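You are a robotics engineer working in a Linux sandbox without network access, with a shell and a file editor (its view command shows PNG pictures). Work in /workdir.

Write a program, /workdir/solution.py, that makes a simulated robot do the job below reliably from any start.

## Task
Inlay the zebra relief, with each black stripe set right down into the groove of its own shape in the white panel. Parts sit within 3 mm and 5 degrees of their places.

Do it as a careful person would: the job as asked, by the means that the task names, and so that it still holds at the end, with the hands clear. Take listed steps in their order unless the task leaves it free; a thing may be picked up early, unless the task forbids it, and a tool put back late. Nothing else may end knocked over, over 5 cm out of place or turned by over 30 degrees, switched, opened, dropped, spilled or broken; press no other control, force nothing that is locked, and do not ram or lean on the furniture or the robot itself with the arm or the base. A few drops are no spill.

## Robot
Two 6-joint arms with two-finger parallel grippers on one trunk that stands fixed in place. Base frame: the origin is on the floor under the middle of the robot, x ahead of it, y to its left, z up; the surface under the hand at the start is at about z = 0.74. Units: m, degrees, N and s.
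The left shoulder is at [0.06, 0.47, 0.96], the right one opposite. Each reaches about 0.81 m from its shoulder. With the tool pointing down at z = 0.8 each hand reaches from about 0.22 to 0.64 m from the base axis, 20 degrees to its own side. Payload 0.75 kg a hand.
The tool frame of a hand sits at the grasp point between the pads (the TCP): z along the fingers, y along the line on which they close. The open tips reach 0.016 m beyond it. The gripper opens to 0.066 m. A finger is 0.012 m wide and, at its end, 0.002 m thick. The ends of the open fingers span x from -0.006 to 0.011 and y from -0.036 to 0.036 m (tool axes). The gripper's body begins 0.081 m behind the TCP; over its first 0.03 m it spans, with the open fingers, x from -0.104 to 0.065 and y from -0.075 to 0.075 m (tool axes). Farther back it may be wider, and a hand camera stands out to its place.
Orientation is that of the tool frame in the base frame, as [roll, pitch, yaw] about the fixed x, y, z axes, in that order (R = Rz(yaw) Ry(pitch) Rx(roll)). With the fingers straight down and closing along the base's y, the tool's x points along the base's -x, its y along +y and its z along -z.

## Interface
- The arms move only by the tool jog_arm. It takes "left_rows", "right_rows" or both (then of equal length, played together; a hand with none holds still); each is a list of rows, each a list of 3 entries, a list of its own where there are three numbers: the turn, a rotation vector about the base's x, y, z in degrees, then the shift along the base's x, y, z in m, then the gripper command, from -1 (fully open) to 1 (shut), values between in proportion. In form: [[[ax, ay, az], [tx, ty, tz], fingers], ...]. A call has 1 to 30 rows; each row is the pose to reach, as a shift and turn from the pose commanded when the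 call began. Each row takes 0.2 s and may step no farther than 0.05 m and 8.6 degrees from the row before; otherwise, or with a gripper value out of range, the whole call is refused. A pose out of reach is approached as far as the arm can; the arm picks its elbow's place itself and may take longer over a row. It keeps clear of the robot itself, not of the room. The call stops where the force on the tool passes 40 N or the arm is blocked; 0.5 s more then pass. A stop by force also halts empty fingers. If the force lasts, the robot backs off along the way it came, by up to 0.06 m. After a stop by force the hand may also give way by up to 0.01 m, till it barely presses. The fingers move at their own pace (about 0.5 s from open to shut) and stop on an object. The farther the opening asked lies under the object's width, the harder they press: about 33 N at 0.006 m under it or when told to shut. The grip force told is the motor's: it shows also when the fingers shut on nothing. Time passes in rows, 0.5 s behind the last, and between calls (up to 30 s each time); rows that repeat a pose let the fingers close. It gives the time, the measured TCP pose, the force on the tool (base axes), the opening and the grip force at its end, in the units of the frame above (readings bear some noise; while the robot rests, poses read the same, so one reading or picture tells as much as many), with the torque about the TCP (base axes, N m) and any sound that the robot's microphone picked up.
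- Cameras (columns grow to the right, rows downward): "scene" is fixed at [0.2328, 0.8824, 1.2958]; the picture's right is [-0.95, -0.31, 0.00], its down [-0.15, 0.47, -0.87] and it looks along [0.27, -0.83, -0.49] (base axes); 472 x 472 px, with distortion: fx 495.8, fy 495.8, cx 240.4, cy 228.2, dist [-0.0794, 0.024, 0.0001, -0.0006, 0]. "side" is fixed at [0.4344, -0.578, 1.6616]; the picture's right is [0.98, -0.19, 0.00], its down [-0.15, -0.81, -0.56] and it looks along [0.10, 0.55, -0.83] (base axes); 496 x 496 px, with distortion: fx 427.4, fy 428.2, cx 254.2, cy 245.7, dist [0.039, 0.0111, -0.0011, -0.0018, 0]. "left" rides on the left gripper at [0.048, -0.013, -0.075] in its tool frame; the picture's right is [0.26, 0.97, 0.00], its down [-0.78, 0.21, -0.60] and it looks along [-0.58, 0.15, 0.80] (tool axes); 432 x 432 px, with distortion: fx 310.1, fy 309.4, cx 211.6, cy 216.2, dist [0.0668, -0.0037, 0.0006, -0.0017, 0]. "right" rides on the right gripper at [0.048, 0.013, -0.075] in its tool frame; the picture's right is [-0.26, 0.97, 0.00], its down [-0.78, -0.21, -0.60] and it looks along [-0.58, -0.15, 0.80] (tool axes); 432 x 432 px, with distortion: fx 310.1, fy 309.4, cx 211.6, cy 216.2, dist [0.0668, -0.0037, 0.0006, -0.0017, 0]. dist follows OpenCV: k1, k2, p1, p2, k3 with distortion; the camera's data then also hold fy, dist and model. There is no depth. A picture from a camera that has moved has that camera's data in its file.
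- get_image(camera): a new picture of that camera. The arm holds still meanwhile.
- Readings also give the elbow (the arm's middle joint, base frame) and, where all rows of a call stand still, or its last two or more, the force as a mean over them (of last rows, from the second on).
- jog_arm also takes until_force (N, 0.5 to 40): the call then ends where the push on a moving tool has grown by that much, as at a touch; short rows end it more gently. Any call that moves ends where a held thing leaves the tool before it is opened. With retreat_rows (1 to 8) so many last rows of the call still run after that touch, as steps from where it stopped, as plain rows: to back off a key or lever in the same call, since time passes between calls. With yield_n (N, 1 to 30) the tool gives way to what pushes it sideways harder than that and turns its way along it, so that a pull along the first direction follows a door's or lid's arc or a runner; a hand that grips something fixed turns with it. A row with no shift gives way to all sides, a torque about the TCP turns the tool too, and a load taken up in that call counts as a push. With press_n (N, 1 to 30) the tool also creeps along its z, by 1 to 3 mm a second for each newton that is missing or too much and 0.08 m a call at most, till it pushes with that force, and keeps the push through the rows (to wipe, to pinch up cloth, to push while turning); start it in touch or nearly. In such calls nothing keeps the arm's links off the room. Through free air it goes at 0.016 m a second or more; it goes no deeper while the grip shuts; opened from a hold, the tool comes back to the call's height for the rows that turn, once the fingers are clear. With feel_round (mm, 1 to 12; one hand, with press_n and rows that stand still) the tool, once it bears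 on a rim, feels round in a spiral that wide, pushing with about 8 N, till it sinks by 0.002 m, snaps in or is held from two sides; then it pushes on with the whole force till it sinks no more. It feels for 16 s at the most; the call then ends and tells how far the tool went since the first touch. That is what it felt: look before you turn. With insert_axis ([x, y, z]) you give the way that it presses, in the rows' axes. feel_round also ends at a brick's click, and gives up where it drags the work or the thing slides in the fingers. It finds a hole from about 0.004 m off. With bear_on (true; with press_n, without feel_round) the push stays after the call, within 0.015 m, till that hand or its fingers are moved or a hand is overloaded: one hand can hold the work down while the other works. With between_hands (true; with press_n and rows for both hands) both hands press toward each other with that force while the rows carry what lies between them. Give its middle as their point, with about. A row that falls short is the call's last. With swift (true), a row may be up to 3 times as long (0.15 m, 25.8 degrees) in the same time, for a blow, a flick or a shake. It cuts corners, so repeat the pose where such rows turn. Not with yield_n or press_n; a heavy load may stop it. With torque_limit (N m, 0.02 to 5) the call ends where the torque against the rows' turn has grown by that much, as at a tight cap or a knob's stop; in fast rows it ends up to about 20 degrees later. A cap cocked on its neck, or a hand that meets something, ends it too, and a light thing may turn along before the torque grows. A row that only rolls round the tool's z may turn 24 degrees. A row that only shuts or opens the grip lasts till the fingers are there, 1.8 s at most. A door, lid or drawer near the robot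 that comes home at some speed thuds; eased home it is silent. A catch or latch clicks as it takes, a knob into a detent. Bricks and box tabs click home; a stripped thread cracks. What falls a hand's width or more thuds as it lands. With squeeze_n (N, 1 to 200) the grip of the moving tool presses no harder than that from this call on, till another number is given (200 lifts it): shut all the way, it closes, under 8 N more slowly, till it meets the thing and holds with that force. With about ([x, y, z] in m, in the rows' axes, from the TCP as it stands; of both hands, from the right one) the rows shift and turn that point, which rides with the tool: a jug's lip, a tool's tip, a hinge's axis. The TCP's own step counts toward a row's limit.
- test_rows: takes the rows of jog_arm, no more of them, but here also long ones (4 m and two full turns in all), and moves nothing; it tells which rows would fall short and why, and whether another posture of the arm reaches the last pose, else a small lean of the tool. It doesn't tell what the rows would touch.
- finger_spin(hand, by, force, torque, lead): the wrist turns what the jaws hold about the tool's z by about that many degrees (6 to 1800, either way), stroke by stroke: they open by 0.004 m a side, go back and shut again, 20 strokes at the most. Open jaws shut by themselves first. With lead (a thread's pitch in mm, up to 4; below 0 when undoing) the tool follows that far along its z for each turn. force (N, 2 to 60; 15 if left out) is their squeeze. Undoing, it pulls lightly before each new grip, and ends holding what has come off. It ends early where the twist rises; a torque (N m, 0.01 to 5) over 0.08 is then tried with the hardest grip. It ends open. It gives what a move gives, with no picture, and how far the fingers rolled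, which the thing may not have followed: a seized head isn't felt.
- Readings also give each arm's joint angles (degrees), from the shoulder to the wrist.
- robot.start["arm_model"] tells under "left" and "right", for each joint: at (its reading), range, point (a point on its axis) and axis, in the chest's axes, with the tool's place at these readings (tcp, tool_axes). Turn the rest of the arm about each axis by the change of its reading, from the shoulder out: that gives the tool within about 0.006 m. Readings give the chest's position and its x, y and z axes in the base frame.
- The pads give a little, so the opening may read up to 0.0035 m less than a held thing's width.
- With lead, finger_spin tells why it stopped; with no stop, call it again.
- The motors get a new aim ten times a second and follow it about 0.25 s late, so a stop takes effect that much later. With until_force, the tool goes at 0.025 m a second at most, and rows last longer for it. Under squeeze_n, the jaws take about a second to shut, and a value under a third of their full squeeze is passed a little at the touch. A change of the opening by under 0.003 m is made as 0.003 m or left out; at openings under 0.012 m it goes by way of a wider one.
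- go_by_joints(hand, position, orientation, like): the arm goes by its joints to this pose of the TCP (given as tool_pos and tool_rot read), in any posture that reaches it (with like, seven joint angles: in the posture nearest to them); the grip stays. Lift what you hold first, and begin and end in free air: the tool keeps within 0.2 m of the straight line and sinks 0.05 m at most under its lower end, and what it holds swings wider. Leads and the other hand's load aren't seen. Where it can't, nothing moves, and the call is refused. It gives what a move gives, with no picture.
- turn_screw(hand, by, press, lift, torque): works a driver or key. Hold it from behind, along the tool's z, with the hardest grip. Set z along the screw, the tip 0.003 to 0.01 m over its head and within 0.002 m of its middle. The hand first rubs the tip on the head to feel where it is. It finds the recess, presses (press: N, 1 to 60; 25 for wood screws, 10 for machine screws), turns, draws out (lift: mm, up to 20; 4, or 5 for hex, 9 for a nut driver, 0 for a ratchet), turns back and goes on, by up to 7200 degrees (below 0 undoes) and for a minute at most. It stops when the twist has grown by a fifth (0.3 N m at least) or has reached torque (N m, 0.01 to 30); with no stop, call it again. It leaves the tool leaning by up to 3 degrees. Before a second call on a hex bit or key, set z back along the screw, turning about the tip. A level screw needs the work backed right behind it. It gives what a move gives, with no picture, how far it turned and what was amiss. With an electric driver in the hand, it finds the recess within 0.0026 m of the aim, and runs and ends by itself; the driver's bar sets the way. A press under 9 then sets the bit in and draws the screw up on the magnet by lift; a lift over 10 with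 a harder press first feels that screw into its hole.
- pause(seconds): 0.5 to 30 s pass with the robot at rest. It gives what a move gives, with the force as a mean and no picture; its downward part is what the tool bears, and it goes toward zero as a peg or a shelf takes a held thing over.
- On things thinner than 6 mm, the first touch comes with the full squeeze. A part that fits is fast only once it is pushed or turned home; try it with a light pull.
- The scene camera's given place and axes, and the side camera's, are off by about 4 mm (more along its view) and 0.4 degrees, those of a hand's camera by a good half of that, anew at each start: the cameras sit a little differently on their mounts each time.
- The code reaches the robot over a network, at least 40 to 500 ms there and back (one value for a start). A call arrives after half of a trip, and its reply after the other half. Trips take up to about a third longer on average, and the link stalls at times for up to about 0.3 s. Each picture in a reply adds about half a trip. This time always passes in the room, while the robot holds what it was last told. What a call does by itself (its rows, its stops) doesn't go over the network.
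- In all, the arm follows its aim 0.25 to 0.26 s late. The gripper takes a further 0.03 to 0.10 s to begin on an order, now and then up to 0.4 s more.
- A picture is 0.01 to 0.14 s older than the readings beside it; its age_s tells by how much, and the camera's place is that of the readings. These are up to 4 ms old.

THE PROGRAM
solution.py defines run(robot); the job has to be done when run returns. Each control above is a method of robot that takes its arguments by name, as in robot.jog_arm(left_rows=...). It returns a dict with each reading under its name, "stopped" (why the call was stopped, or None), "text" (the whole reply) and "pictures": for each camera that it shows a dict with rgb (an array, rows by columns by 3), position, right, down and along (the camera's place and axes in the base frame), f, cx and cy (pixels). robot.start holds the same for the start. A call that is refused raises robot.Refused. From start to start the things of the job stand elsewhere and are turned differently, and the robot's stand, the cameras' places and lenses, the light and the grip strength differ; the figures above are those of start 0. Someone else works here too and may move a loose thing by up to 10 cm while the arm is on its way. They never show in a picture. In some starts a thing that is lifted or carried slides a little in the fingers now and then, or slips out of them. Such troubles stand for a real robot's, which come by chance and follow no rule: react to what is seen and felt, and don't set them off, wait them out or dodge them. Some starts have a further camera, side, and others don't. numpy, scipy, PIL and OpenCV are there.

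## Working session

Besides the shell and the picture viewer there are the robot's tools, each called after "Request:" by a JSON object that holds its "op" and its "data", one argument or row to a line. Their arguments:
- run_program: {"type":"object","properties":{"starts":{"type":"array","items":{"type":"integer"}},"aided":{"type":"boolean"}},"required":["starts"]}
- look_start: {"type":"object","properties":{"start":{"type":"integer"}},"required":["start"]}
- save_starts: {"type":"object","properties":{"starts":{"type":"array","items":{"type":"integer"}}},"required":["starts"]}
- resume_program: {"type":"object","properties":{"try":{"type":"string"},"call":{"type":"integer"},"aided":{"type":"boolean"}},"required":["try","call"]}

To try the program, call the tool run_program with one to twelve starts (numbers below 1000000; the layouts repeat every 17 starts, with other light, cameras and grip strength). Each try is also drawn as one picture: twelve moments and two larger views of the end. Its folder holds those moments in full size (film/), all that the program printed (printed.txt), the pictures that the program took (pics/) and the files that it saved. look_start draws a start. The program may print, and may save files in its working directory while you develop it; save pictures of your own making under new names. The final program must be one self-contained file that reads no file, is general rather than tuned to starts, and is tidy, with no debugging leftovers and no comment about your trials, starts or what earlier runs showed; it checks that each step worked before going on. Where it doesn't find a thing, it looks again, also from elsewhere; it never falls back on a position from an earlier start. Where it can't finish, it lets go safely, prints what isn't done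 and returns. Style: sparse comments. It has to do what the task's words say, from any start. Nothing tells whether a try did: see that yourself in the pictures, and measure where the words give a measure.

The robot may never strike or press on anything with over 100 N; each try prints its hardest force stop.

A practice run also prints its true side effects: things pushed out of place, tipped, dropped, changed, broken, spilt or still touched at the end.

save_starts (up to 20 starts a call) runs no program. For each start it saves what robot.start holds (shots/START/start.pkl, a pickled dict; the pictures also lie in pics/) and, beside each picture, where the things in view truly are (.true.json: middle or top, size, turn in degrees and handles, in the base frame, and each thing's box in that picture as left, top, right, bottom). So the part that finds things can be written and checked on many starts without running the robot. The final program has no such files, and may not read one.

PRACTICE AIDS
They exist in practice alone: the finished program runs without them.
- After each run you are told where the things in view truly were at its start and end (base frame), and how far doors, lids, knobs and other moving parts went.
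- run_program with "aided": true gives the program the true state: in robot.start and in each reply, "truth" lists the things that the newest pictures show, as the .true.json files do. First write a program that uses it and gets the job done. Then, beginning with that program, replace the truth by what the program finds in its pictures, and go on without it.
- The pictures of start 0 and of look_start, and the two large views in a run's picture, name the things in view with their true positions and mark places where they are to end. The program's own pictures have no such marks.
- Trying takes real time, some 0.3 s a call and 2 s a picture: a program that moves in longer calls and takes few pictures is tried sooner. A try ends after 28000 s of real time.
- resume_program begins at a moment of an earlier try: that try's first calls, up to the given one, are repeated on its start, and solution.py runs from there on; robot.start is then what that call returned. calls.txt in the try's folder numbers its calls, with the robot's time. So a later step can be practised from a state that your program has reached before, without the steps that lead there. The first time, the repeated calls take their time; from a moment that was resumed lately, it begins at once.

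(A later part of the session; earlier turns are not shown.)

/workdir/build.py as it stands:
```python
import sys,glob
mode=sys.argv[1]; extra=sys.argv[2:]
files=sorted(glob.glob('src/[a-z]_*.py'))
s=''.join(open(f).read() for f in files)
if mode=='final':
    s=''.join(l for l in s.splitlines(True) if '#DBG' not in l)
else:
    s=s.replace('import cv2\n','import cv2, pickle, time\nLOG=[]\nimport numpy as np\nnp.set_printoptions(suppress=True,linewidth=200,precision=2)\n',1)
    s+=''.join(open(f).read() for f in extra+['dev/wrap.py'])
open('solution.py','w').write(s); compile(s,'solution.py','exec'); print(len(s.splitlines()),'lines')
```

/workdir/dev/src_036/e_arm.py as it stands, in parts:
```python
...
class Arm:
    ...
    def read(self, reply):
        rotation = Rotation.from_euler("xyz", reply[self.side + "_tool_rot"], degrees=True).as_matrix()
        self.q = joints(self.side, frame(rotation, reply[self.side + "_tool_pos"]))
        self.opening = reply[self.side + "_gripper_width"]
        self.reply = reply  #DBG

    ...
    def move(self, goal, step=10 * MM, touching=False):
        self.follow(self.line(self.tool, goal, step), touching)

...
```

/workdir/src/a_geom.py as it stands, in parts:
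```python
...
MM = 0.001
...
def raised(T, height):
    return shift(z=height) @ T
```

```bash
cd /workdir; cat src/f_plan.py src/h_work.py
```

```text
# ---------------------------------------------------------------- planning

Job = namedtuple("Job", "cost index arm hold settled width rest")
RELAY_COST, DRAG_COST, MOST_FAILURES, RUN_UP = 4, 100, 10, 25 * MM
LEANS = range(-30, 43, 6)
MEETING = np.array([0.36, 0.0, TABLE + 0.16])


def places_along(stripe, *angles):
    """Every segment of a stripe, either way round and with all these angles: middles, yaws, widths and angles."""
    line, half = stripe.line[2:-2], stripe.half[2:-2]
    choices = np.meshgrid([0, np.pi], *(np.array(row) * DEG for row in angles), range(len(line) - 1), indexing="ij")
    flip, *angles, segment = (column.ravel() for column in choices)
    middle, along = (line[1:] + line[:-1])[segment] / 2, np.diff(line, axis=0)[segment]
    return middle, np.arctan2(along[:, 1], along[:, 0]) + flip, (half[1:] + half[:-1])[segment], *angles


def from_below(holds):
    return holds[..., 2, 2] > 0.5


class Grasps:
    """Ways to hold an upright stripe: tool poses in its frame, with its widths there and their costs."""

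    def __init__(self, stripe, tilts):
        middle, yaw, self.widths, lean, tilt = places_along(stripe, LEANS, tilts)
        tip = middle + np.outer(7 + 5 * np.abs(np.sin(lean)) + 5 * np.abs(np.sin(tilt)), UP * MM)
        self.holds = self.settled = tool_at(tip, yaw, lean, tilt)
        self.stances = np.arange(len(tip)).reshape(-1, len(stripe.line) - 5)
        self.costs = (norm(middle) / (25 * MM)) ** 2 + (lean / (25 * DEG)) ** 2 + (tilt / (7 * DEG)) ** 2


class Pinches:
    """The same for a stripe that lies anyhow: on its walls or on its base and back, the tips clear of the ground.

    A hold that is askew settles as the stripe turns its faces to the pads.
    """

    def __init__(self, stripe, place, panel):
        middle, yaw, widths, lean, side, skew = places_along(stripe, LEANS, range(0, 360, 90), range(-24, 25, 12))
        tools, square = (place @ tool_at(middle + 8.8 * MM * UP, yaw, lean, tilt) @ shift(z=4.5 * MM)
                         for tilt in (side + skew, side))
        ground = np.where(on_panel(panel, tips(tools), 10 * MM), PANEL_TOP, TABLE)
        lift = np.maximum(ground + np.abs(tools[:, 2, :2]) @ [6 * MM, 16 * MM] + 0.5 * MM - tips(tools)[:, 2], 0)
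        self.holds, self.settled = inverse(place) @ frame(p=np.outer(lift, UP)) @ np.array([tools, square])
        self.widths = np.where(np.abs(np.sin(side)) > 0.5, 18 * MM, widths)
        slant = self.settled[:, :3, 2] @ unit(stripe.chord)
        off_centre = norm(middle) - 16 * MM * from_below(self.settled)  # leaves room for the other hand
        self.costs = (off_centre / (20 * MM)) ** 2 + np.minimum((slant / (4 * DEG)) ** 2, 15) + (skew / (7 * DEG)) ** 2
        self.costs += np.where(lift < 8 * MM, (lift / (3 * MM)) ** 2, np.inf)


def choice(grasps, number):
    return grasps.holds[number], grasps.settled[number], grasps.widths[number]


def lettings_go(index, hold):
    """The poses over a table's origin at which a stripe in this hold can be let go: upright, or else rolled."""
    stripe = STRIPES[index]
    poses = np.array([twist(np.r_[unit(stripe.chord) * roll * DEG, 0, 0, 0]) for roll in range(0, 360, 45)])
    steep = -(poses @ hold)[:, 2, 2]
    poses = poses[:1] if steep[0] > 0.55 else poses[steep >= min(0.55, steep.max())]
    return [raised(pose, -apply(pose, stripe.corners)[:, 2].min()) for pose in poses]


def sweep(tools):
    """For tools that are tipped to roll a stripe over, the level way toward the gripper's body; else none."""
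    across = tools[..., :3, 1]
    return unit(across * [1, 1, 0]) * -np.sign(across[..., 2:]) * (np.abs(across[..., 2:]) > 0.55)


LEVEL_GRASPS = [Grasps(stripe, [0]) for stripe in STRIPES]
ALL_GRASPS = [Grasps(stripe, [0, -8, 8, -16, 16, -24, 24]) for stripe in STRIPES]


def standing(index, pose):
    """Whether a stripe stands upright on the table."""
    return pose[2, 2] > 0.9 and apply(pose, STRIPES[index].line)[:, 2].max() < TABLE + 6 * MM


def room(tools, widths, obstacles):
    """The gap between the nearest obstacle and fingers that are shut to these widths."""
    x, y, z = np.moveaxis(apply(inverse(tools), obstacles) - TIP, -1, 0)
    beside = np.abs(y) - np.asarray(widths)[..., None] / 2 - 2.2 * MM + 0.43 * z
    return np.maximum.reduce([np.abs(x) - 6 * MM + 0.25 * z, beside, 3 * z]).min(-1, initial=0.05)


class Layout:
    """Where the panel and the stripes lie, and what can be done with them."""

    def __init__(self, panel):
        self.panel, self.places, self.inlaid = panel, {}, {}
        self.bounds, self.pull = None, 0.0
        self.failures, self.chance = Counter(), np.random.default_rng(0)

    def seat(self, index):
        return self.panel @ STRIPES[index].seat

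    def move_panel(self, pose):
        self.panel = level(pose, PANEL_TOP)

    def poses(self, without=None):
        poses = {**self.places, **{index: self.panel @ pose for index, pose in self.inlaid.items()}}
        return {index: pose for index, pose in poses.items() if index != without}

    def obstacles(self, without=None):
        """Points along the upper edges of the panel and the stripes."""
        edges = [apply(pose, STRIPES[index].rim) for index, pose in self.poses(without).items()]
        return np.vstack([apply(self.panel, lifted(along_ring(BORDER, 6 * MM)[0])), *edges])

    def in_lane(self, points, margin):
        """Whether points lie where the panel is or is still to be pulled."""
        return np.any([on_panel(shift(-x) @ self.panel, points, margin) for x in (0, self.pull)], 0)

    def astray(self, index):
        return not standing(index, self.places[index])

    def blockers(self):
        """The stripes that are astray or in the way of the pull."""
        return [index for index, pose in self.places.items() if self.failures[index] < MOST_FAILURES and (
            self.astray(index) or self.pull and self.in_lane(apply(pose, STRIPES[index].rim), 15 * MM).any())]

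    def effort(self, arm, tools, widths=0.0, obstacles=()):
        """The cost of bringing the fingers to these poses."""
        body = apply(tools, BODY)
        ground = np.where(on_panel(self.panel, body, 0.06), PANEL_TOP + 13 * MM, TABLE + 18 * MM)
        headroom = (body[..., 2] - ground).min(-1)
        cost = arm.strain(raised(tools, 0.03)) + (np.maximum(arm.overhang(tools), 0) / (25 * MM)) ** 2
        cost += np.where(headroom > 3 * MM, 3 * np.maximum(1 - headroom / (20 * MM), 0) ** 2, np.inf)
        crowded = crowding(tools, 30 * MM)
        cost += np.where(crowded < 0, 3 * np.maximum(1 + crowded / (25 * MM), 0) ** 2, np.inf)
        free = np.isfinite(cost)
        if free.any() and len(obstacles):
            near = cKDTree(tips(tools[free])).query(obstacles)[0] < 0.05
            gap = room(tools[free], widths[free], obstacles[near])
            cost[free] += np.where(gap > 1 * MM, 8 * np.maximum(1 - gap / (14 * MM), 0) ** 2, np.inf)
        return cost

    def grasp_costs(self, arm, index, pose, grasps):
        """After failures, chance makes other grasps than before the cheapest."""
        costs = grasps.costs + self.effort(arm, pose @ grasps.holds, grasps.widths, self.obstacles(index))
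        return costs + self.chance.uniform(0, 1.5 * self.failures[index], len(costs))

    def inlay_costs(self, arm, index):
        """A hold costs more where the camera doesn't see the near end of the stripe, and with it any slide."""
        grasps = LEVEL_GRASPS[index]
        ends = apply(inverse(grasps.holds), STRIPES[index].line[[0, -1]] + 15 * MM * UP)
        seen = apply(inverse(arm.model.mount), ends)
        shown = (ends[..., 0] > 10 * MM) & (np.abs(seen[..., :2]).max(-1) < 0.65 * seen[..., 2])
        return self.grasp_costs(arm, index, self.seat(index), grasps) + 2.5 * ~shown.any(-1)

    def direct(self, arm, index):
        grasps = LEVEL_GRASPS[index]
        costs = self.inlay_costs(arm, index) + self.grasp_costs(arm, index, self.places[index], grasps)
        best = costs.argmin()
        return Job(costs[best], index, arm, *choice(grasps, best), None)

    def rests(self, index):
        """Free poses for a stripe on the part of the table where the kit was laid out, with their costs."""
        low, high = self.bounds
        spots = frame(p=grid(*(np.arange(a, b, 20 * MM) for a, b in zip(low, high)), TABLE))
        poses = (spots[:, :, None] @ turn(2, np.arange(0, 360, 30) * DEG)).reshape(-1, 4, 4)
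        rims = apply(poses, STRIPES[index].rim[::3])
        inset = np.minimum(rims[..., :2] - low, high - rims[..., :2]).min((1, 2))
        free = (inset > 0) & ~self.in_lane(rims, 20 * MM).any(1)
        gaps = cKDTree(self.obstacles(index)).query(rims[free])[0].min(-1, initial=0.04)
        costs = 3 * (1 - gaps / 0.04) + 1.5 * np.maximum(1 - inset[free] / 0.03, 0)
        return poses[free][gaps > 18 * MM], costs[gaps > 18 * MM]

    def relay(self, arms, index):
        """The best way to put a stripe down somewhere else, from where it can be inlaid."""
        (rests, costs), plain, place = self.rests(index), LEVEL_GRASPS[index], self.places[index]
        grasps = Pinches(STRIPES[index], place, self.panel) if self.astray(index) else ALL_GRASPS[index]
        onward = np.full(len(rests), 40.0)
        for arm in arms:
            inlay = self.inlay_costs(arm, index) + plain.costs
            for best in (row[inlay[row].argmin()] for row in plain.stances if inlay[row].min() < 40):
                onward = np.minimum(onward, inlay[best] + self.effort(arm, rests @ plain.holds[best]))
        costs += RELAY_COST + onward + norm(rests[:, :3, 3] - place[:3, 3])
        if self.astray(index):
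            yaws = np.arctan2(*(rests[:, :2, :2] @ STRIPES[index].chord[:2]).T[::-1])
            costs += 3 * np.min([arm.strain(tool_at(rests[:, :3, 3], yaws + flip))
                                 for arm in arms for flip in (0, np.pi)], 0).clip(0, 10)
        jobs = [self.drag(arm, index) for arm in arms]
        for arm in arms if len(rests) else ():
            pick = self.grasp_costs(arm, index, place, grasps)
            for best in np.argsort(pick)[:6]:
                cost, rest = self.best_rest(arm, index, grasps.settled[best], rests, costs)
                jobs.append(Job(pick[best] + cost, index, arm, *choice(grasps, best), rest))
        return cheapest(jobs)

    def drag(self, arm, index):
        """The last resort for a stripe that can't be grasped: to draw it into the open, shut fingertips on its top."""
        place, (low, high), obstacles = self.places[index], self.bounds, self.obstacles(index)
        sections = apply(place, STRIPES[index].sections[2:-2])
        line, ways = sections.mean(1), turn(2, np.arange(0, 360, 30) * DEG)[:, :3, 0] * 36 * MM
        passed = (line + np.multiply.outer([1 / 3, 2 / 3, 1], ways)[:, :, None])[..., :2]
        gaps = cKDTree(obstacles[:, :2]).query(passed)[0].min(-1)
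        costs = 10 * (np.maximum(1 - gaps / (30 * MM), 0) ** 2).sum(0) + self.chance.random(len(ways))
        costs += 200 * np.maximum(np.maximum(low - passed[-1], passed[-1] - high).max((1, 2)), 0)
        costs += 100 * np.maximum(norm(passed[-1].mean(1) - shoulder(arm.side)[:2]) - 0.5, 0)
        way, tops = shift(*ways[costs.argmin()]), np.c_[line[:, :2], sections[..., 2].max(1)]
        spot, yaw, lean = (a.ravel() for a in np.meshgrid(range(len(tops)), range(0, 360, 30), range(0, 43, 14)))
        tools = tool_at(tops[spot], yaw * DEG, lean * DEG)
        costs = (norm(tops - place[:3, 3])[spot] / (10 * MM)) ** 2 + (lean / 25) ** 2 + self.effort(arm, way @ tools)
        costs += self.effort(arm, tools, np.zeros(len(tools)), obstacles)
        return Job(DRAG_COST + costs.min(), index, arm, inverse(place) @ tools[costs.argmin()], None, 0, way @ place)

    def best_rest(self, arm, index, hold, rests, costs):
        """The cost and the pose of the best way to let go of a stripe at one of these rests, as upright as may be."""
        ends = np.array([rests @ pose for pose in lettings_go(index, hold)])
        total = costs + np.arccos(np.clip(ends[..., 2, 2], -1, 1)) / (3 * DEG)
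        for cost, tools in zip(total, ends @ hold):
            cost += self.effort(arm, tools)
            for way in (-RUN_UP, 15 * MM, 50 * MM) if sweep(tools).any() else ():
                swept = frame(p=sweep(tools) * way) @ tools
                cost += self.effort(arm, swept, np.full(len(tools), 0.03), self.obstacles(index)) / 3
                cost[swept[:, 0, 3] - HAND * swept[:, 0, 2] < BASE_FRONT + 0.08] = np.inf
        return total.min(), ends.reshape(-1, 4, 4)[total.argmin()]

    def handover(self, giver, taker):
        """How the giver offers the stripe that it holds from below, and the taker's hold and its width; or None."""
        grasps, given = LEVEL_GRASPS[giver.cargo], inverse(giver.load)
        apart = norm((tips(grasps.holds) - tips(given))[:, :2])
        usable = np.flatnonzero((apart > 20 * MM) & (grasps.holds[:, :3, 2] @ given[:3, 2] < -0.6))
        angles = np.meshgrid(range(0, 360, 15), range(-84, 85, 12), range(-40, 41, 20))
        offers = tool_at(MEETING, *(angle.ravel() * DEG for angle in angles))

        def effort(arm, tools):
            costs = self.effort(arm, tools) + self.effort(arm, tools @ shift(z=-50 * MM))
            return np.where(tools[..., 1, 2] * SIGN[arm.side] > 0.6, costs + 8 * (1 + tools[..., 2, 2]) ** 2, np.inf)

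        offers = offers[np.isfinite(effort(giver, offers))]
        costs = effort(taker, (offers @ giver.load)[:, None] @ grasps.holds[usable]) + effort(giver, offers)[:, None]
        costs += grasps.costs[usable] + (45 * MM / apart[usable]) ** 2
        if not np.isfinite(costs).any():
            return None
        offer, grasp = np.unravel_index(costs.argmin(), costs.shape)
        note('handover', costs.min(), apart[usable[grasp]] / MM, attitude(offers[offer]) / DEG, attitude(offers[offer] @ giver.load @ grasps.holds[usable[grasp]]) / DEG)  #DBG
        return offers[offer], grasps.holds[usable[grasp]], grasps.widths[usable[grasp]]

    def job(self, arms, index):
        job = cheapest([self.direct(arm, index) for arm in arms])
        return job if job.cost < 1.5 * RELAY_COST else cheapest([job, self.relay(arms, index)])


def cheapest(jobs):
    return min(jobs, key=lambda job: job.cost)


# ---------------------------------------------------------------- working

GROUPS = ({0, 1, 2, 3, 4}, {5, 6, 7, 8}, {9, 10, 11, 12})  # in the leaflet's order
HOOK_GROOVE, WORK_X, LONGEST_PULL = 12, 0.41, 0.135


class Bench(Lookout):
    def __init__(self, robot):
        super().__init__(robot)
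        self.pulled = 0.0

    def sight(self, job):
        """Takes a close look at a standing stripe before it is grasped; returns its pose."""
        arm, index = job.arm, job.index
        guess = self.layout.places.pop(index)
        yaw, lean, _ = attitude(guess @ job.hold)
        back = -(30 * MM + 0.07 * lean) * np.array([np.cos(yaw), np.sin(yaw)])
        view = self.look_from(arm, arm.within_reach(shift(*back, 58 * MM) @ guess @ job.hold))
< truncated lines 271-280 >
...s.pop(index) @ job.hold
            self.use(arm)
            arm.travel(raised(tool, 50 * MM))
        else:
            tool = self.sight(job) @ job.hold
        gap = room(tool, job.width, layout.obstacles())
        arm.set_grip(job.width + 2 * np.clip(gap - 3 * MM, 3.5 * MM, (10 - 12 * abs(tool[2, 1])) * MM))
        arm.move(raised(tool, 28 * MM), 15 * MM)
        arm.move(raised(tool, 16 * MM), 6 * MM)
        for _ in range(3):
            arm.move(tool, 6 * MM)
            miss = tips(arm.tool) - tips(tool)
            note('grasp', index, miss, gap)  #DBG
            if norm(miss[:2]) < 3 * MM and abs(miss[2]) < 1.5 * MM:
                break
            if miss[2] > 7 * MM:
                raise Trouble(f"something is in the way at stripe {index}")
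        arm.set_fingers(0)
        note('shut', index, arm.opening, job.width, tips(arm.tool) - tips(tool))  #DBG
        if abs(arm.opening - job.width) > 3 * MM:
            raise Trouble(f"the fingers didn't get hold of stripe {index}")
        arm.cargo, arm.load = index, shift(*(inverse(arm.tool) @ tool)[:3, 3] * [1, 0, 1]) @ inverse(job.settled)
        arm.move(raised(arm.tool, 30 * MM), 8 * MM)

    def release(self, arm, way=np.zeros(3)):
        """Opens the fingers a little and draws them up; or on the move, which trips a tipped stripe over."""
        arm.cargo, tool = None, arm.tool
        if way.any():
            arm.set_grip(arm.opening + 16 * MM)
            arm.follow([shift(*(way * far + UP * high) * MM) @ tool for far, high in ((45, 0), (80, 6), (85, 30))],
                       shut_rows=1)
        else:
            arm.set_fingers(arm.opening + 9 * MM)
            arm.move(raised(tool, 35 * MM), 7 * MM)
        arm.set_grip(OPEN)

    def set_down(self, arm, rest):
        way = sweep(rest @ inverse(arm.load))
        tool = shift(*-way * RUN_UP) @ rest @ inverse(arm.load)
        arm.travel(raised(tool, 18 * MM))
        arm.move(raised(tool, -1 * MM), 4 * MM, touching=True)
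        if (tips(arm.tool) - tips(tool))[2] > 1.5 * MM:
            arm.move(raised(tool, -3 * MM), 4 * MM, touching=True)
        note('set_down', arm.cargo, tips(arm.tool) - tips(tool))  #DBG
        if rest[2, 2] > 0.99:
            self.layout.places[arm.cargo] = level(arm.tool @ arm.load, TABLE)
        self.release(arm, way)

    def feel_height(self, arm, index):
        """Rests the held stripe on the rim of its groove, which shows how high it sits in the fingers."""
        aside = np.cross(UP, unit(STRIPES[index].chord)) * 5 * MM
        tool = self.layout.seat(index) @ shift(*aside + DEPTH * UP) @ inverse(arm.load)
        arm.move(raised(tool, 13 * MM), 8 * MM)
        for depth in (4 * MM, 7 * MM):
            arm.move(raised(tool, -depth), 3 * MM, touching=True)
            slide = (tips(arm.tool) - tips(tool))[2]
            if slide > 2 * MM - depth:
                break
        note('feel', tips(arm.tool) - tips(tool), arm.opening)  #DBG
        if not -4.5 * MM < slide < 12 * MM:
            raise Trouble(f"stripe {index} doesn't rest on the panel as it should")
        arm.load = inverse(arm.tool) @ raised(arm.tool, -slide) @ arm.load
        arm.move(raised(arm.tool, 10 * MM), 5 * MM)

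    def tap(self, arm, tool):
        """Lowers the held stripe lightly; returns how far above its seat it came to rest."""
        arm.move(raised(tool, 14 * MM), 5 * MM)
        for height in (10.5 * MM, 9 * MM, 8 * MM):
            arm.move(raised(tool, height), 4 * MM)
            miss = tips(arm.tool) - tips(tool)
            note('hover', miss, untwist(inverse(tool) @ arm.tool)[:3])  #DBG
            if norm(miss[:2]) < 0.7 * MM:
                break
        arm.move(raised(tool, -1.5 * MM), 3 * MM, touching=True)
        miss = tips(arm.tool) - tips(tool)
        note('tap', miss, untwist(inverse(tool) @ arm.tool)[:3], arm.reply[arm.side + '_wrist_force'])  #DBG
        return miss[2]

    def seat_stripe(self, arm, index):
        """Taps the held stripe down until it goes into its groove."""
        layout = self.layout
        for scatter, low_enough in np.array([(0, 1.5), (0.4, 2.1), (0.7, 2.8)]) * MM:
            tool = layout.seat(index) @ inverse(arm.load)
            view = self.look_from(arm, raised(tool, 42 * MM) @ shift(y=-18 * MM * SIGN[arm.side]))
            if self.track([view], index, arm.load) is None:
                self.find_panel(arm)
                continue
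            self.feel_height(arm, index)
            arm.move(raised(layout.seat(index) @ inverse(arm.load), 25 * MM))
            view = arm.look()
            arm.load = self.in_hand(view, index, arm.load)
            panel = self.track([view], index, arm.load)
            seat = (layout.panel if panel is None else panel) @ STRIPES[index].seat
            for _ in range(3):
                height = self.tap(arm, shift(*layout.chance.normal(0, scatter, 2)) @ seat @ inverse(arm.load))
                if height < low_enough:
                    return
                if height > 6.8 * MM:
                    break
        raise Trouble(f"stripe {index} doesn't go into its groove")

    def turn_over(self, giver):
        """Passes a stripe that is held from below to the other hand, which sets it down upright."""
        taker, index = next(arm for arm in self.arms if arm is not giver), giver.cargo
        plan = self.layout.handover(giver, taker)
        if plan is None:
            raise Trouble(f"stripe {index} can't be passed to the other hand")
        offer, hold, width = plan
        giver.reach_across(offer)
        tool = giver.tool @ giver.load @ hold
        taker.set_grip(width + 18 * MM)
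        taker.reach_across(tool @ shift(z=-50 * MM))
        taker.move(tool @ shift(z=-20 * MM), 8 * MM)
        taker.move(tool, 5 * MM)
        note('take', untwist(inverse(tool) @ taker.tool)[3:] / MM)  #DBG
        taker.set_fingers(0)
        note('took', taker.opening / MM, width / MM, untwist(inverse(tool) @ taker.tool)[3:] / MM, taker.reply[taker.side + '_wrist_force'])  #DBG
        if abs(taker.opening - width) > 3 * MM:
            raise Trouble(f"the other hand didn't get hold of stripe {index}")
        giver.cargo, taker.cargo, taker.load = None, index, inverse(hold)
        self.let_go()

    def drag(self, job):
        arm = job.arm
        first, last = self.layout.places.pop(job.index) @ job.hold, job.rest @ job.hold
        self.use(arm)
        arm.set_grip(0)
        arm.travel(raised(first, 25 * MM))
        arm.move(raised(first, 8 * MM), 6 * MM)
        for tool in (first, last):
            arm.move(raised(tool, -3 * MM), 4 * MM, touching=True)
            note('drag', tips(arm.tool) - tips(tool), arm.reply[arm.side + '_wrist_force'])  #DBG
        arm.move(raised(arm.tool, 50 * MM))
        arm.set_grip(OPEN)

    def perform(self, job):
        if not job.width:
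            return self.drag(job)
        self.pick(job)
        if from_below(job.settled):
            return self.turn_over(job.arm)
        if job.rest is not None:
            return self.set_down(job.arm, job.rest)
        self.seat_stripe(job.arm, job.index)
        self.release(job.arm)
        self.check_seat(job.arm, job.index, attitude(job.arm.tool)[0])

    def attempt(self, arm, index, step, *arguments):
        """Takes a step with a stripe; frees the hand after trouble, and looks for the stripe if it is lost."""
        layout = self.layout
        try:
            step(*arguments)
        except Trouble as trouble:
            print(f"Setback: {trouble}.")
            note('trouble', index, str(trouble))  #DBG
            layout.failures[index] += 1
            if not persist(self.let_go):
                raise
        if index not in layout.poses():
            self.search(arm, index, tips(arm.tool))

    def free_hand(self, arm):
        """Sets down what the hand still holds, on a free spot nearby."""
        layout = self.layout
        if arm.cargo is not None:
            arm.set_fingers(0)
        if arm.cargo is not None and arm.opening > 2 * MM:
            rests, costs = layout.rests(arm.cargo)
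            costs += 5 * norm(rests[:, :3, 3] - tips(arm.tool)) + layout.chance.random(len(costs))
            self.set_down(arm, layout.best_rest(arm, arm.cargo, inverse(arm.load), rests, costs)[1])
        elif tips(arm.tool)[2] < CRUISE - 15 * MM:
            self.release(arm)
        arm.cargo = None
        arm.set_grip(OPEN)

    def do(self, job):
        note('job', job.index, job.arm.side, job.cost, attitude(job.hold), job.rest, job.hold)  #DBG
        self.attempt(job.arm, job.index, self.perform, job)

    def easiest(self, paths):
        """The arm and the path, of those given, that cost least."""
        costs = np.array([self.layout.effort(arm, paths).sum(1) for arm in self.arms])
        costs += [(attitude(path[0])[1] / (20 * DEG)) ** 2 for path in paths]
        arm, path = np.unravel_index(costs.argmin(), costs.shape)
        return self.arms[arm], paths[path]

    def shove(self, tip, way, yaws, opening):
        """Lowers the fingertips to a point given in the panel's frame and moves them along a way."""
        layout = self.layout
        start, before = apply(layout.panel, tip[None])[0], layout.panel
        arm, path = self.easiest(np.array([[tool_at(start + share * way, heading(before) + yaw, lean * DEG)
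                                            for share in (0, 1)] for yaw in yaws for lean in range(-18, 19, 6)]))
        self.find_panel(arm)
        first, last = layout.panel @ inverse(before) @ path
        arm.set_grip(opening)
        arm.travel(raised(first, 30 * MM))
        arm.move(raised(first, 14 * MM), 6 * MM)
        arm.move(raised(first, 10 * MM), 6 * MM)
        arm.move(first, 4 * MM, touching=True)
        note('shove0', tips(arm.tool) - tips(first), arm.reply[arm.side + '_wrist_force'])  #DBG
        before = layout.panel
        try:
            arm.move(last, 6 * MM, touching=True)
            note('shove1', tips(arm.tool) - tips(last), arm.reply[arm.side + '_wrist_force'])  #DBG
            arm.move(shift(*-unit(way) * 3 * MM) @ raised(arm.tool, 10 * MM), 5 * MM)
            layout.move_panel(shift(*way - unit(way) * 8 * MM) @ before)
        finally:
            arm.travel(raised(arm.tool, 50 * MM))
            arm.set_grip(OPEN)
            self.find_panel(arm)
            self.pulled += (before - layout.panel)[0, 3]

    def clear_away(self):
        """Moves the stripes that are astray or in the panel's way to free spots on the table."""
        layout = self.layout
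        while layout.blockers():
            job = cheapest([layout.relay(self.arms, index) for index in layout.blockers()])
            if not np.isfinite(job.cost):
                break
            self.do(job)
            layout.failures[job.index] += job.index in layout.blockers()

    def draw_near(self):
        """Pulls the panel toward the robot, fingertips in its nearest groove, until all grooves are within reach."""
        layout = self.layout
        for _ in range(3):
            layout.pull = min(layout.panel[0, 3] - WORK_X, LONGEST_PULL - self.pulled)
            if layout.pull < 45 * MM or HOOK_GROOVE in layout.inlaid:
                break
            self.clear_away()
            line = STRIPES[HOOK_GROOVE].line + STRIPES[HOOK_GROOVE].centre
            hook = line[np.abs(line[:, 1]).argmin()] - (DEPTH + 1 * MM) * UP
            self.shove(hook, np.array([-layout.pull - 4 * MM, 0, 0]), (-np.pi / 2, np.pi / 2), 0)
        layout.pull = 0.0

    def push_back(self):
        for _ in range(3):
            if self.pulled > 20 * MM:
                edge = np.array([-PANEL_HALF[0] - 16 * MM, 0, TABLE + 11 * MM - PANEL_TOP])
                self.shove(edge, np.array([self.pulled + 8 * MM, 0, 0]), (0, np.pi), OPEN)

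    def next_job(self, todo):
        layout = self.layout
        jobs = [layout.direct(arm, index) for index in todo for arm in self.arms]
        job = min(jobs, key=lambda job: job.cost + job.arm.parked)
        return job if job.cost < 1.5 * RELAY_COST else cheapest([layout.job(self.arms, index) for index in todo])

    def inlay_group(self, group):
        layout = self.layout
        for _ in range(40):
            todo = {index for index in group - set(layout.inlaid) if layout.failures[index] < MOST_FAILURES}
            if todo - set(layout.places):
                self.survey()
                layout.failures.update(3 * list(todo - set(layout.places)))
            self.clear_away()
            ready = {index for index in todo & set(layout.places) if not layout.astray(index)}
            job = self.next_job(ready) if ready else None
            if job and np.isfinite(job.cost):
                self.do(job)
            elif not todo - set(layout.places):
                break

    def verify(self):
        """Whether all the stripes that were inlaid still show so."""
        layout, before = self.layout, set(self.layout.inlaid)
        for index in self.doubtful():
            arm = min(self.arms, key=lambda arm: layout.inlay_costs(arm, index).min())
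            self.attempt(arm, index, self.check_seat, arm, index, self.bearing(arm, layout.seat(index)[:3, 3]))
        return before == set(layout.inlaid)

    def work(self):
        self.let_go()
        for _ in range(3):
            for group in GROUPS:
                self.draw_near()
                self.inlay_group(group)
            if self.verify():
                if set(self.layout.inlaid) == EVERY_STRIPE:
                    break
                self.layout.places.clear()

    def let_go(self):
        """Frees both hands; where they have met, the empty one draws back first."""
        for arm in sorted(self.arms, key=lambda arm: arm.cargo is not None):
            if arm.aloft and arm.cargo is None:
                arm.set_fingers(arm.opening + 12 * MM)
                arm.move(arm.tool @ shift(z=-50 * MM), 8 * MM)
            if arm.aloft:
                arm.park()
            self.free_hand(arm)


def persist(step, *arguments, tries=4):
    """Takes a step, and anew after trouble; returns whether it worked."""
    for _ in range(tries):
        try:
            step(*arguments)
            return True
        except (Trouble, ValueError) as trouble:
            print(f"Setback: {trouble}.")
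            note('trouble', -1, str(trouble))  #DBG
            if not isinstance(trouble, Trouble): import traceback; traceback.print_exc(file=__import__('sys').stdout)  #DBG
    return False


def run(robot):
    bench, left_over = Bench(robot), EVERY_STRIPE
    if persist(bench.begin):
        persist(bench.work, tries=8)
        persist(bench.let_go)
        if not persist(bench.push_back):
            print("The panel isn't back in its place.")
        left_over -= set(bench.layout.inlaid)
    persist(bench.use, None)
    print(f"Not inlaid: stripes {sorted(left_over)}." if left_over else "All the stripes are inlaid.")
```

```bash
cd /workdir; cat src/e_arm.py; cat dev/x12.py; cat dev/wrap.py
```

```text
class Trouble(Exception):
    """A step didn't work out."""


def stretch(q):
    return UPPER_ARM * np.sin(q[..., 1] + CRANK) + FOREARM * np.sin(q[..., 1] + q[..., 2])


def sag(q):
    """How far the joints' aims must lie from where they are to rest, against gravity."""
    return np.array([0, -2.9 * stretch(q), -0.27, 0, 0, 0]) * DEG


def lag(q):
    """How far friction lets each joint trail its aim."""
    return np.array([0.14, max(0.9, 2.35 * stretch(q)), 0.4, 0.17, 0.25, 0.19]) * DEG


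def tips(tool):
    return tool[..., :3, 3] + tool[..., :3, :3] @ TIP


def tool_at(tip, yaw, lean=0.0, tilt=0.0):
    return downward(tip, yaw, lean, tilt) @ shift(*-TIP)


def crowding(tools, opening):
    """How far the gripper reaches into the space of the robot's own base."""
    around = np.arange(0, 360, 30) * DEG
    points = np.vstack([np.c_[75 * np.cos(around), 75 * np.sin(around), np.full(12, -81)] * MM, *fingers(opening)])
    points = apply(tools, points)
    return (BASE_FRONT - points[..., 0] - 4 * np.maximum(points[..., 2] - BASE_TOP, 0)).max(-1)


class Arm:
    """Moves to true tool poses, leading each joint by the lag that its friction causes."""
    SPAN = 0.594

    def __init__(self, robot, side):
        self.robot, self.side = robot, side
        self.read(robot.start)
        mount = inverse(forward(side, self.q)) @ camera_pose(robot.start["pictures"][side])
        self.model = Calibration(side, mount)
        self.aim, self.bleed = self.q + sag(self.q), BLEED
        self.grip, self.cargo, self.load = -1.0, None, None
        self.fence, self.parked, self.aloft = np.array([0.55, 0.0, TABLE]), False, False

    def read(self, reply):
        rotation = Rotation.from_euler("xyz", reply[self.side + "_tool_rot"], degrees=True).as_matrix()
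        self.q = joints(self.side, frame(rotation, reply[self.side + "_tool_pos"]))
        self.opening = reply[self.side + "_gripper_width"]
        self.reply = reply  #DBG

    @property
    def tool(self):
        return self.model.tool(self.q)

    def strain(self, tools):
        """The cost of tool poses: it grows toward the joints' limits, most as the arm comes straight."""
        q = self.model.joints(tools)
        low, high = ((margin / DEG - 2) for margin in (q - LOWEST, HIGHEST - q))
        cost = np.maximum(1 - low / [15, 15, 32, 15, 15, 15], 0) ** 2 @ [2, 2, 6, 2, 3, 2]
        cost += 2 * (np.maximum(1 - high / 15, 0) ** 2).sum(-1)
        return np.where(np.minimum(low, high).min(-1) > 0, cost, np.inf)

    def look(self):
        reply = self.robot.get_image(camera=self.side)
        view = View(reply["pictures"][self.side])
        view.truth = reply.get("truth")  #DBG
        view.q = joints(self.side, view.pose @ inverse(self.model.drawn_mount))
        view.opening = self.opening
        view.side = self.side  #DBG
        view.time = self.reply["time_s"]  #DBG
        VIEWS.append(view); squash(len(VIEWS) - 30)  #DBG
        return self.place(view)

    def place(self, view):
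        view.tool, view.bleed = self.model.tool(view.q), self.bleed
        view.pose = view.tool @ self.model.mount
        view.hand = view.draw([apply(view.tool, part) for part in fingers(view.opening)], 4)
        return view

    def next_row(self, aim, goal):
        """The aim as far toward a goal as one row may step."""
        while True:
            change = untwist(inverse(forward(self.side, aim)) @ forward(self.side, goal))
            if norm(change[:3]) < 8.3 * DEG and norm(change[3:]) < 47 * MM and norm(goal - aim) < 14 * DEG:
                return goal
            goal = (aim + goal) / 2

    def jog(self, rows):
        try:
            reply = self.robot.jog_arm(**{self.side + "_rows": rows})
        except self.robot.Refused as refusal:
            raise Trouble(f"the {self.side} arm refused to move: {refusal}")
        self.read(reply)
        return reply

    def send(self, aims, touching=False, shut_rows=0):
        """Plays joint aims as rows; raises Trouble where the robot cuts them short."""
        aims, self.parked = list(aims), False
        while aims:
            batch, origin, before = [self.aim], forward(self.side, self.aim), self.q
            while aims and len(batch) <= 30:
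                batch.append(self.next_row(batch[-1], aims[0]))
                if batch[-1] is aims[0]:
                    aims.pop(0)
            rows = [[Rotation.from_matrix(T[:3, :3] @ origin[:3, :3].T).as_rotvec(degrees=True).tolist(),
                     (T - origin)[:3, 3].tolist(), 1.0 if row < shut_rows else self.grip]
                    for row, T in enumerate(forward(self.side, np.array(batch[1:])))]
            reply = self.jog(rows)
            MOVES.append((self.side, touching, before, self.aim, np.array(batch[1:]), self.q, reply["time_s"]))  #DBG
            self.aim, rest, band = batch[-1], self.q + sag(self.q), lag(self.q)
            if reply["stopped"] or "short" in reply["text"]:
                note('STOP', reply["stopped"], [l[:260] for l in reply["text"].split('\n') if 'short' in l or 'sound' in l])  #DBG
                self.aim = rest
                if reply["stopped"] or norm((forward(self.side, rest) - forward(self.side, batch[-1]))[:3, 3]) > 0.04:
                    if "robot's body" in reply["text"]:
                        self.jog([[[0, 0, 0], [0.03, 0, 0.03], self.grip]] * 2)
                        self.aim = self.q + sag(self.q)
                    raise Trouble(f"the {self.side} arm was stopped: {reply['stopped'] or 'out of reach'}")
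            elif not touching and not aims:
                lead = np.clip(self.aim - rest, -band, band)
                moved = (self.q - before) * np.sign(lead) > 0.15 * DEG
                self.aim = rest + np.where(moved & (np.abs(lead) > band / 2), band * np.sign(lead), lead)

    def follow(self, tools, touching=False, shut_rows=0):
        """Goes through tool poses and slows down before the last, so that the arm doesn't swing on."""
        path = np.vstack([self.q, self.model.joints(np.array(tools))])
        path[1:, 5] = np.clip(np.unwrap(path[:, 5])[1:], -174 * DEG, 174 * DEG)
        while norm(path[-1] - path[-2]) > 6 * DEG:
            path = np.insert(path, -1, path[-2:].mean(0), 0)
        lead, aims = self.aim - self.q - sag(self.q), []
        for a, b in zip(path, path[1:]):
            lead = np.clip(lead + lag(b) * (b - a) / (0.06 * DEG), -lag(b), lag(b))
            aims.append(b + sag(b) + lead)
        self.send(aims + aims[-1:], touching, shut_rows)

    def within_reach(self, tools):
        wrist = apply(inverse(self.model.seat), tools[..., :3, 3] - HAND * tools[..., :3, 2]) - shoulder(self.side)
        radius = norm(wrist[..., :2])
        excess = radius - np.clip(radius, 0.2, np.sqrt(self.SPAN ** 2 - wrist[..., 2] ** 2))
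        tools = frame(p=-(excess / radius)[..., None] * wrist * [1, 1, 0]).reshape(tools.shape) @ tools
        return frame(p=np.maximum(crowding(tools, OPEN) + 8 * MM, 0)[..., None] * [1, 0, 0]) @ tools

    def overhang(self, tools):
        """How far the gripper's body reaches beyond the fence, behind which the leaflet stands."""
        body = apply(tools, BODY) - self.fence
        return np.minimum(body[..., 0] - 0.5 * body[..., 2], 0.29 - np.abs(body[..., 1])).max(-1)

    def line(self, start, goal, step):
        """Tool poses that take the fingertips straight to a goal, turning the way that the wrist allows."""
        angles, change = attitude(start), wrapped(attitude(goal) - attitude(start))
        rolls = self.model.joints(np.array([start, goal]))[:, [0, 5]] * SIGN[self.side]
        expected = (rolls[1] - rolls[0]) @ [1, -1]
        change[0] = expected + wrapped(change[0] - expected)
        count = int(max(norm(tips(goal) - tips(start)) / step, norm(change) / (7 * DEG))) + 1
        share = np.arange(1, count + 1)[:, None] / count
        return tool_at(tips(start) + share * (tips(goal) - tips(start)), *(angles + share * change).T)

    def move(self, goal, step=10 * MM, touching=False):
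        self.follow(self.line(self.tool, goal, step), touching)

    def crossing(self, a, b):
        """Tool poses from one to another that stay within reach and this side of the fence."""
        across = self.line(a, b, 30 * MM)
        beyond, row = self.overhang(across), np.arange(1, len(across) + 1)
        allowed = np.maximum(np.maximum(self.overhang(a) - row * 0.01, beyond[-1] - (len(across) - row) * 0.01), 0)
        across = frame(p=np.outer(np.maximum(beyond - allowed, 0), [-1, 0, 0])) @ across
        return [*self.within_reach(across[:-1]), b]

    def travel(self, goal):
        """Goes up, across and down, clear of the things on the table; higher where the wrist would come straight."""
        start = self.tool
        for height in CRUISE + np.arange(6) * 30 * MM:
            a, b = (raised(T, max(0, height - tips(T)[2])) for T in (start, goal))
            across = self.crossing(a, b)
            if self.model.joints(np.array(across))[:, 4].min() > 14 * DEG:
                break
        rise = [*self.line(start, a, 15 * MM), a] if tips(start)[2] < height - 8 * MM else []
        fall = [b, *self.line(b, goal, 10 * MM)] if tips(goal)[2] < height - 1 * MM else []
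        self.follow([*rise, *across, *fall])

    def watch(self, point, distance, yaw, lean, tilt=0.0):
        """The reachable pose nearest to one that shows a point between the fingertips."""
        tool = tool_at(point, yaw, lean, tilt)
        ray = (tool @ self.model.mount)[:3, 3] - point
        tool = shift(*ray * max(distance / norm(ray) - 1, (CRUISE - point[2]) / ray[2])) @ tool
        return self.within_reach(shift(-max(self.overhang(tool), 0)) @ tool)

    def vantage(self, point, distance, yaws):
        """The easiest pose that shows a point along one of these yaws."""
        tools = np.array([self.watch(point, distance, yaw, lean * DEG) for yaw in yaws for lean in (-12, 0, 12, 24)])
        cameras = tools @ self.model.mount
        seen, ray = apply(inverse(cameras), point[None])[:, 0], unit(cameras[:, :3, 3] - point)
        awkward = (norm(seen[:, :2]) / seen[:, 2] / 0.3) ** 2 + ((np.arccos(ray[:, 2]) - 25 * DEG) / (12 * DEG)) ** 2
        return tools[np.argmin(np.minimum(self.strain(tools), 99) + awkward)]

    def park(self):
        if not self.parked:
            goal = tool_at(shoulder(self.side) * [0, 0.9, 1] + [0.3, 0, 0], 0)
            if self.aloft:
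                self.follow([goal])
            else:
                self.travel(goal)
            self.parked, self.aloft = True, False

    def reach_across(self, tool):
        """Goes by its joints from its parking place to a pose high over the table; it will return the same way."""
        self.park()
        self.aloft = True
        self.follow([tool])

        self.grip = float(np.clip(1 - opening / (33 * MM), -1, 1))

    def set_fingers(self, opening):
        self.set_grip(opening)
        self.send([self.aim], touching=True)

def experiment(robot):
    b = Bench(robot); b.begin(); L = b.layout
    b.draw_near()
    seed = int(abs(robot.start['left_tool_pos'][0]) * 1e4); rng = np.random.default_rng(seed)
    for n, index in enumerate(rng.permutation(13)[:8]):
        index = int(index); L.failures.clear()
        if index not in L.places: continue
        note('job', index, 'SPOIL', 0, np.zeros(3), None, None)
        for _ in range(2):
            if index not in L.places: break
            job = cheapest([L.drag(a, index) for a in b.arms]); before = L.places[index]
            if not np.isfinite(job.cost): note('trouble', index, 'no drag'); break
            b.do(job)
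            if index in L.places:
                T = L.places[index]
                print(index, job.arm.side, round(job.cost, 1), 'from', before[:2, 3], 'tilt', round(np.degrees(np.arccos(np.clip(before[2, 2], -1, 1)))), 'lean', np.degrees(attitude(before @ job.hold)), 'wanted', (job.rest - before)[:2, 3] / MM, 'got', (T - before)[:2, 3] / MM, 'tilt', round(np.degrees(np.arccos(np.clip(T[2, 2], -1, 1)))), [(x[3] / MM, x[4]) for x in NOTES if x[2] == 'drag'][-2:])
        b.clear_away()
        note('result', index, 'lost' if index not in L.places else 'ASTRAY' if L.astray(index) else 'ok', L.failures[index])


def squash(i):
    if i >= 0 and not isinstance(VIEWS[i], dict):
        v = VIEWS[i]
        VIEWS[i] = dict(v.__dict__, dulled={}, rgb=cv2.imencode('.png', v.rgb)[1], hand=cv2.imencode('.png', v.hand.astype(np.uint8))[1])


_run = globals().get('experiment', run)
def run(robot):
    try: _run(robot)
    except Exception: import traceback; traceback.print_exc(file=__import__('sys').stdout)
    import resource; note('rss', resource.getrusage(resource.RUSAGE_SELF).ru_maxrss // 1024)
    for i in range(len(VIEWS)): squash(i)
    pickle.dump((None, VIEWS, NOTES, MOVES), open('log.pkl', 'wb'))
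```

```bash
cd /workdir; python - <<'E'
p='src/h_work.py'; s=open(p).read()
s=s.replace("""        for tool in (first, last):
            arm.move(raised(tool, -3 * MM), 4 * MM, touching=True)
""","""        for tool, press in ((first, 5 * MM), (last, 7 * MM)):
            arm.move(raised(tool, -press), 4 * MM, touching=True)
""")
open(p,'w').write(s)
E
python build.py debug dev/x12.py
```

```text
1760 lines
```

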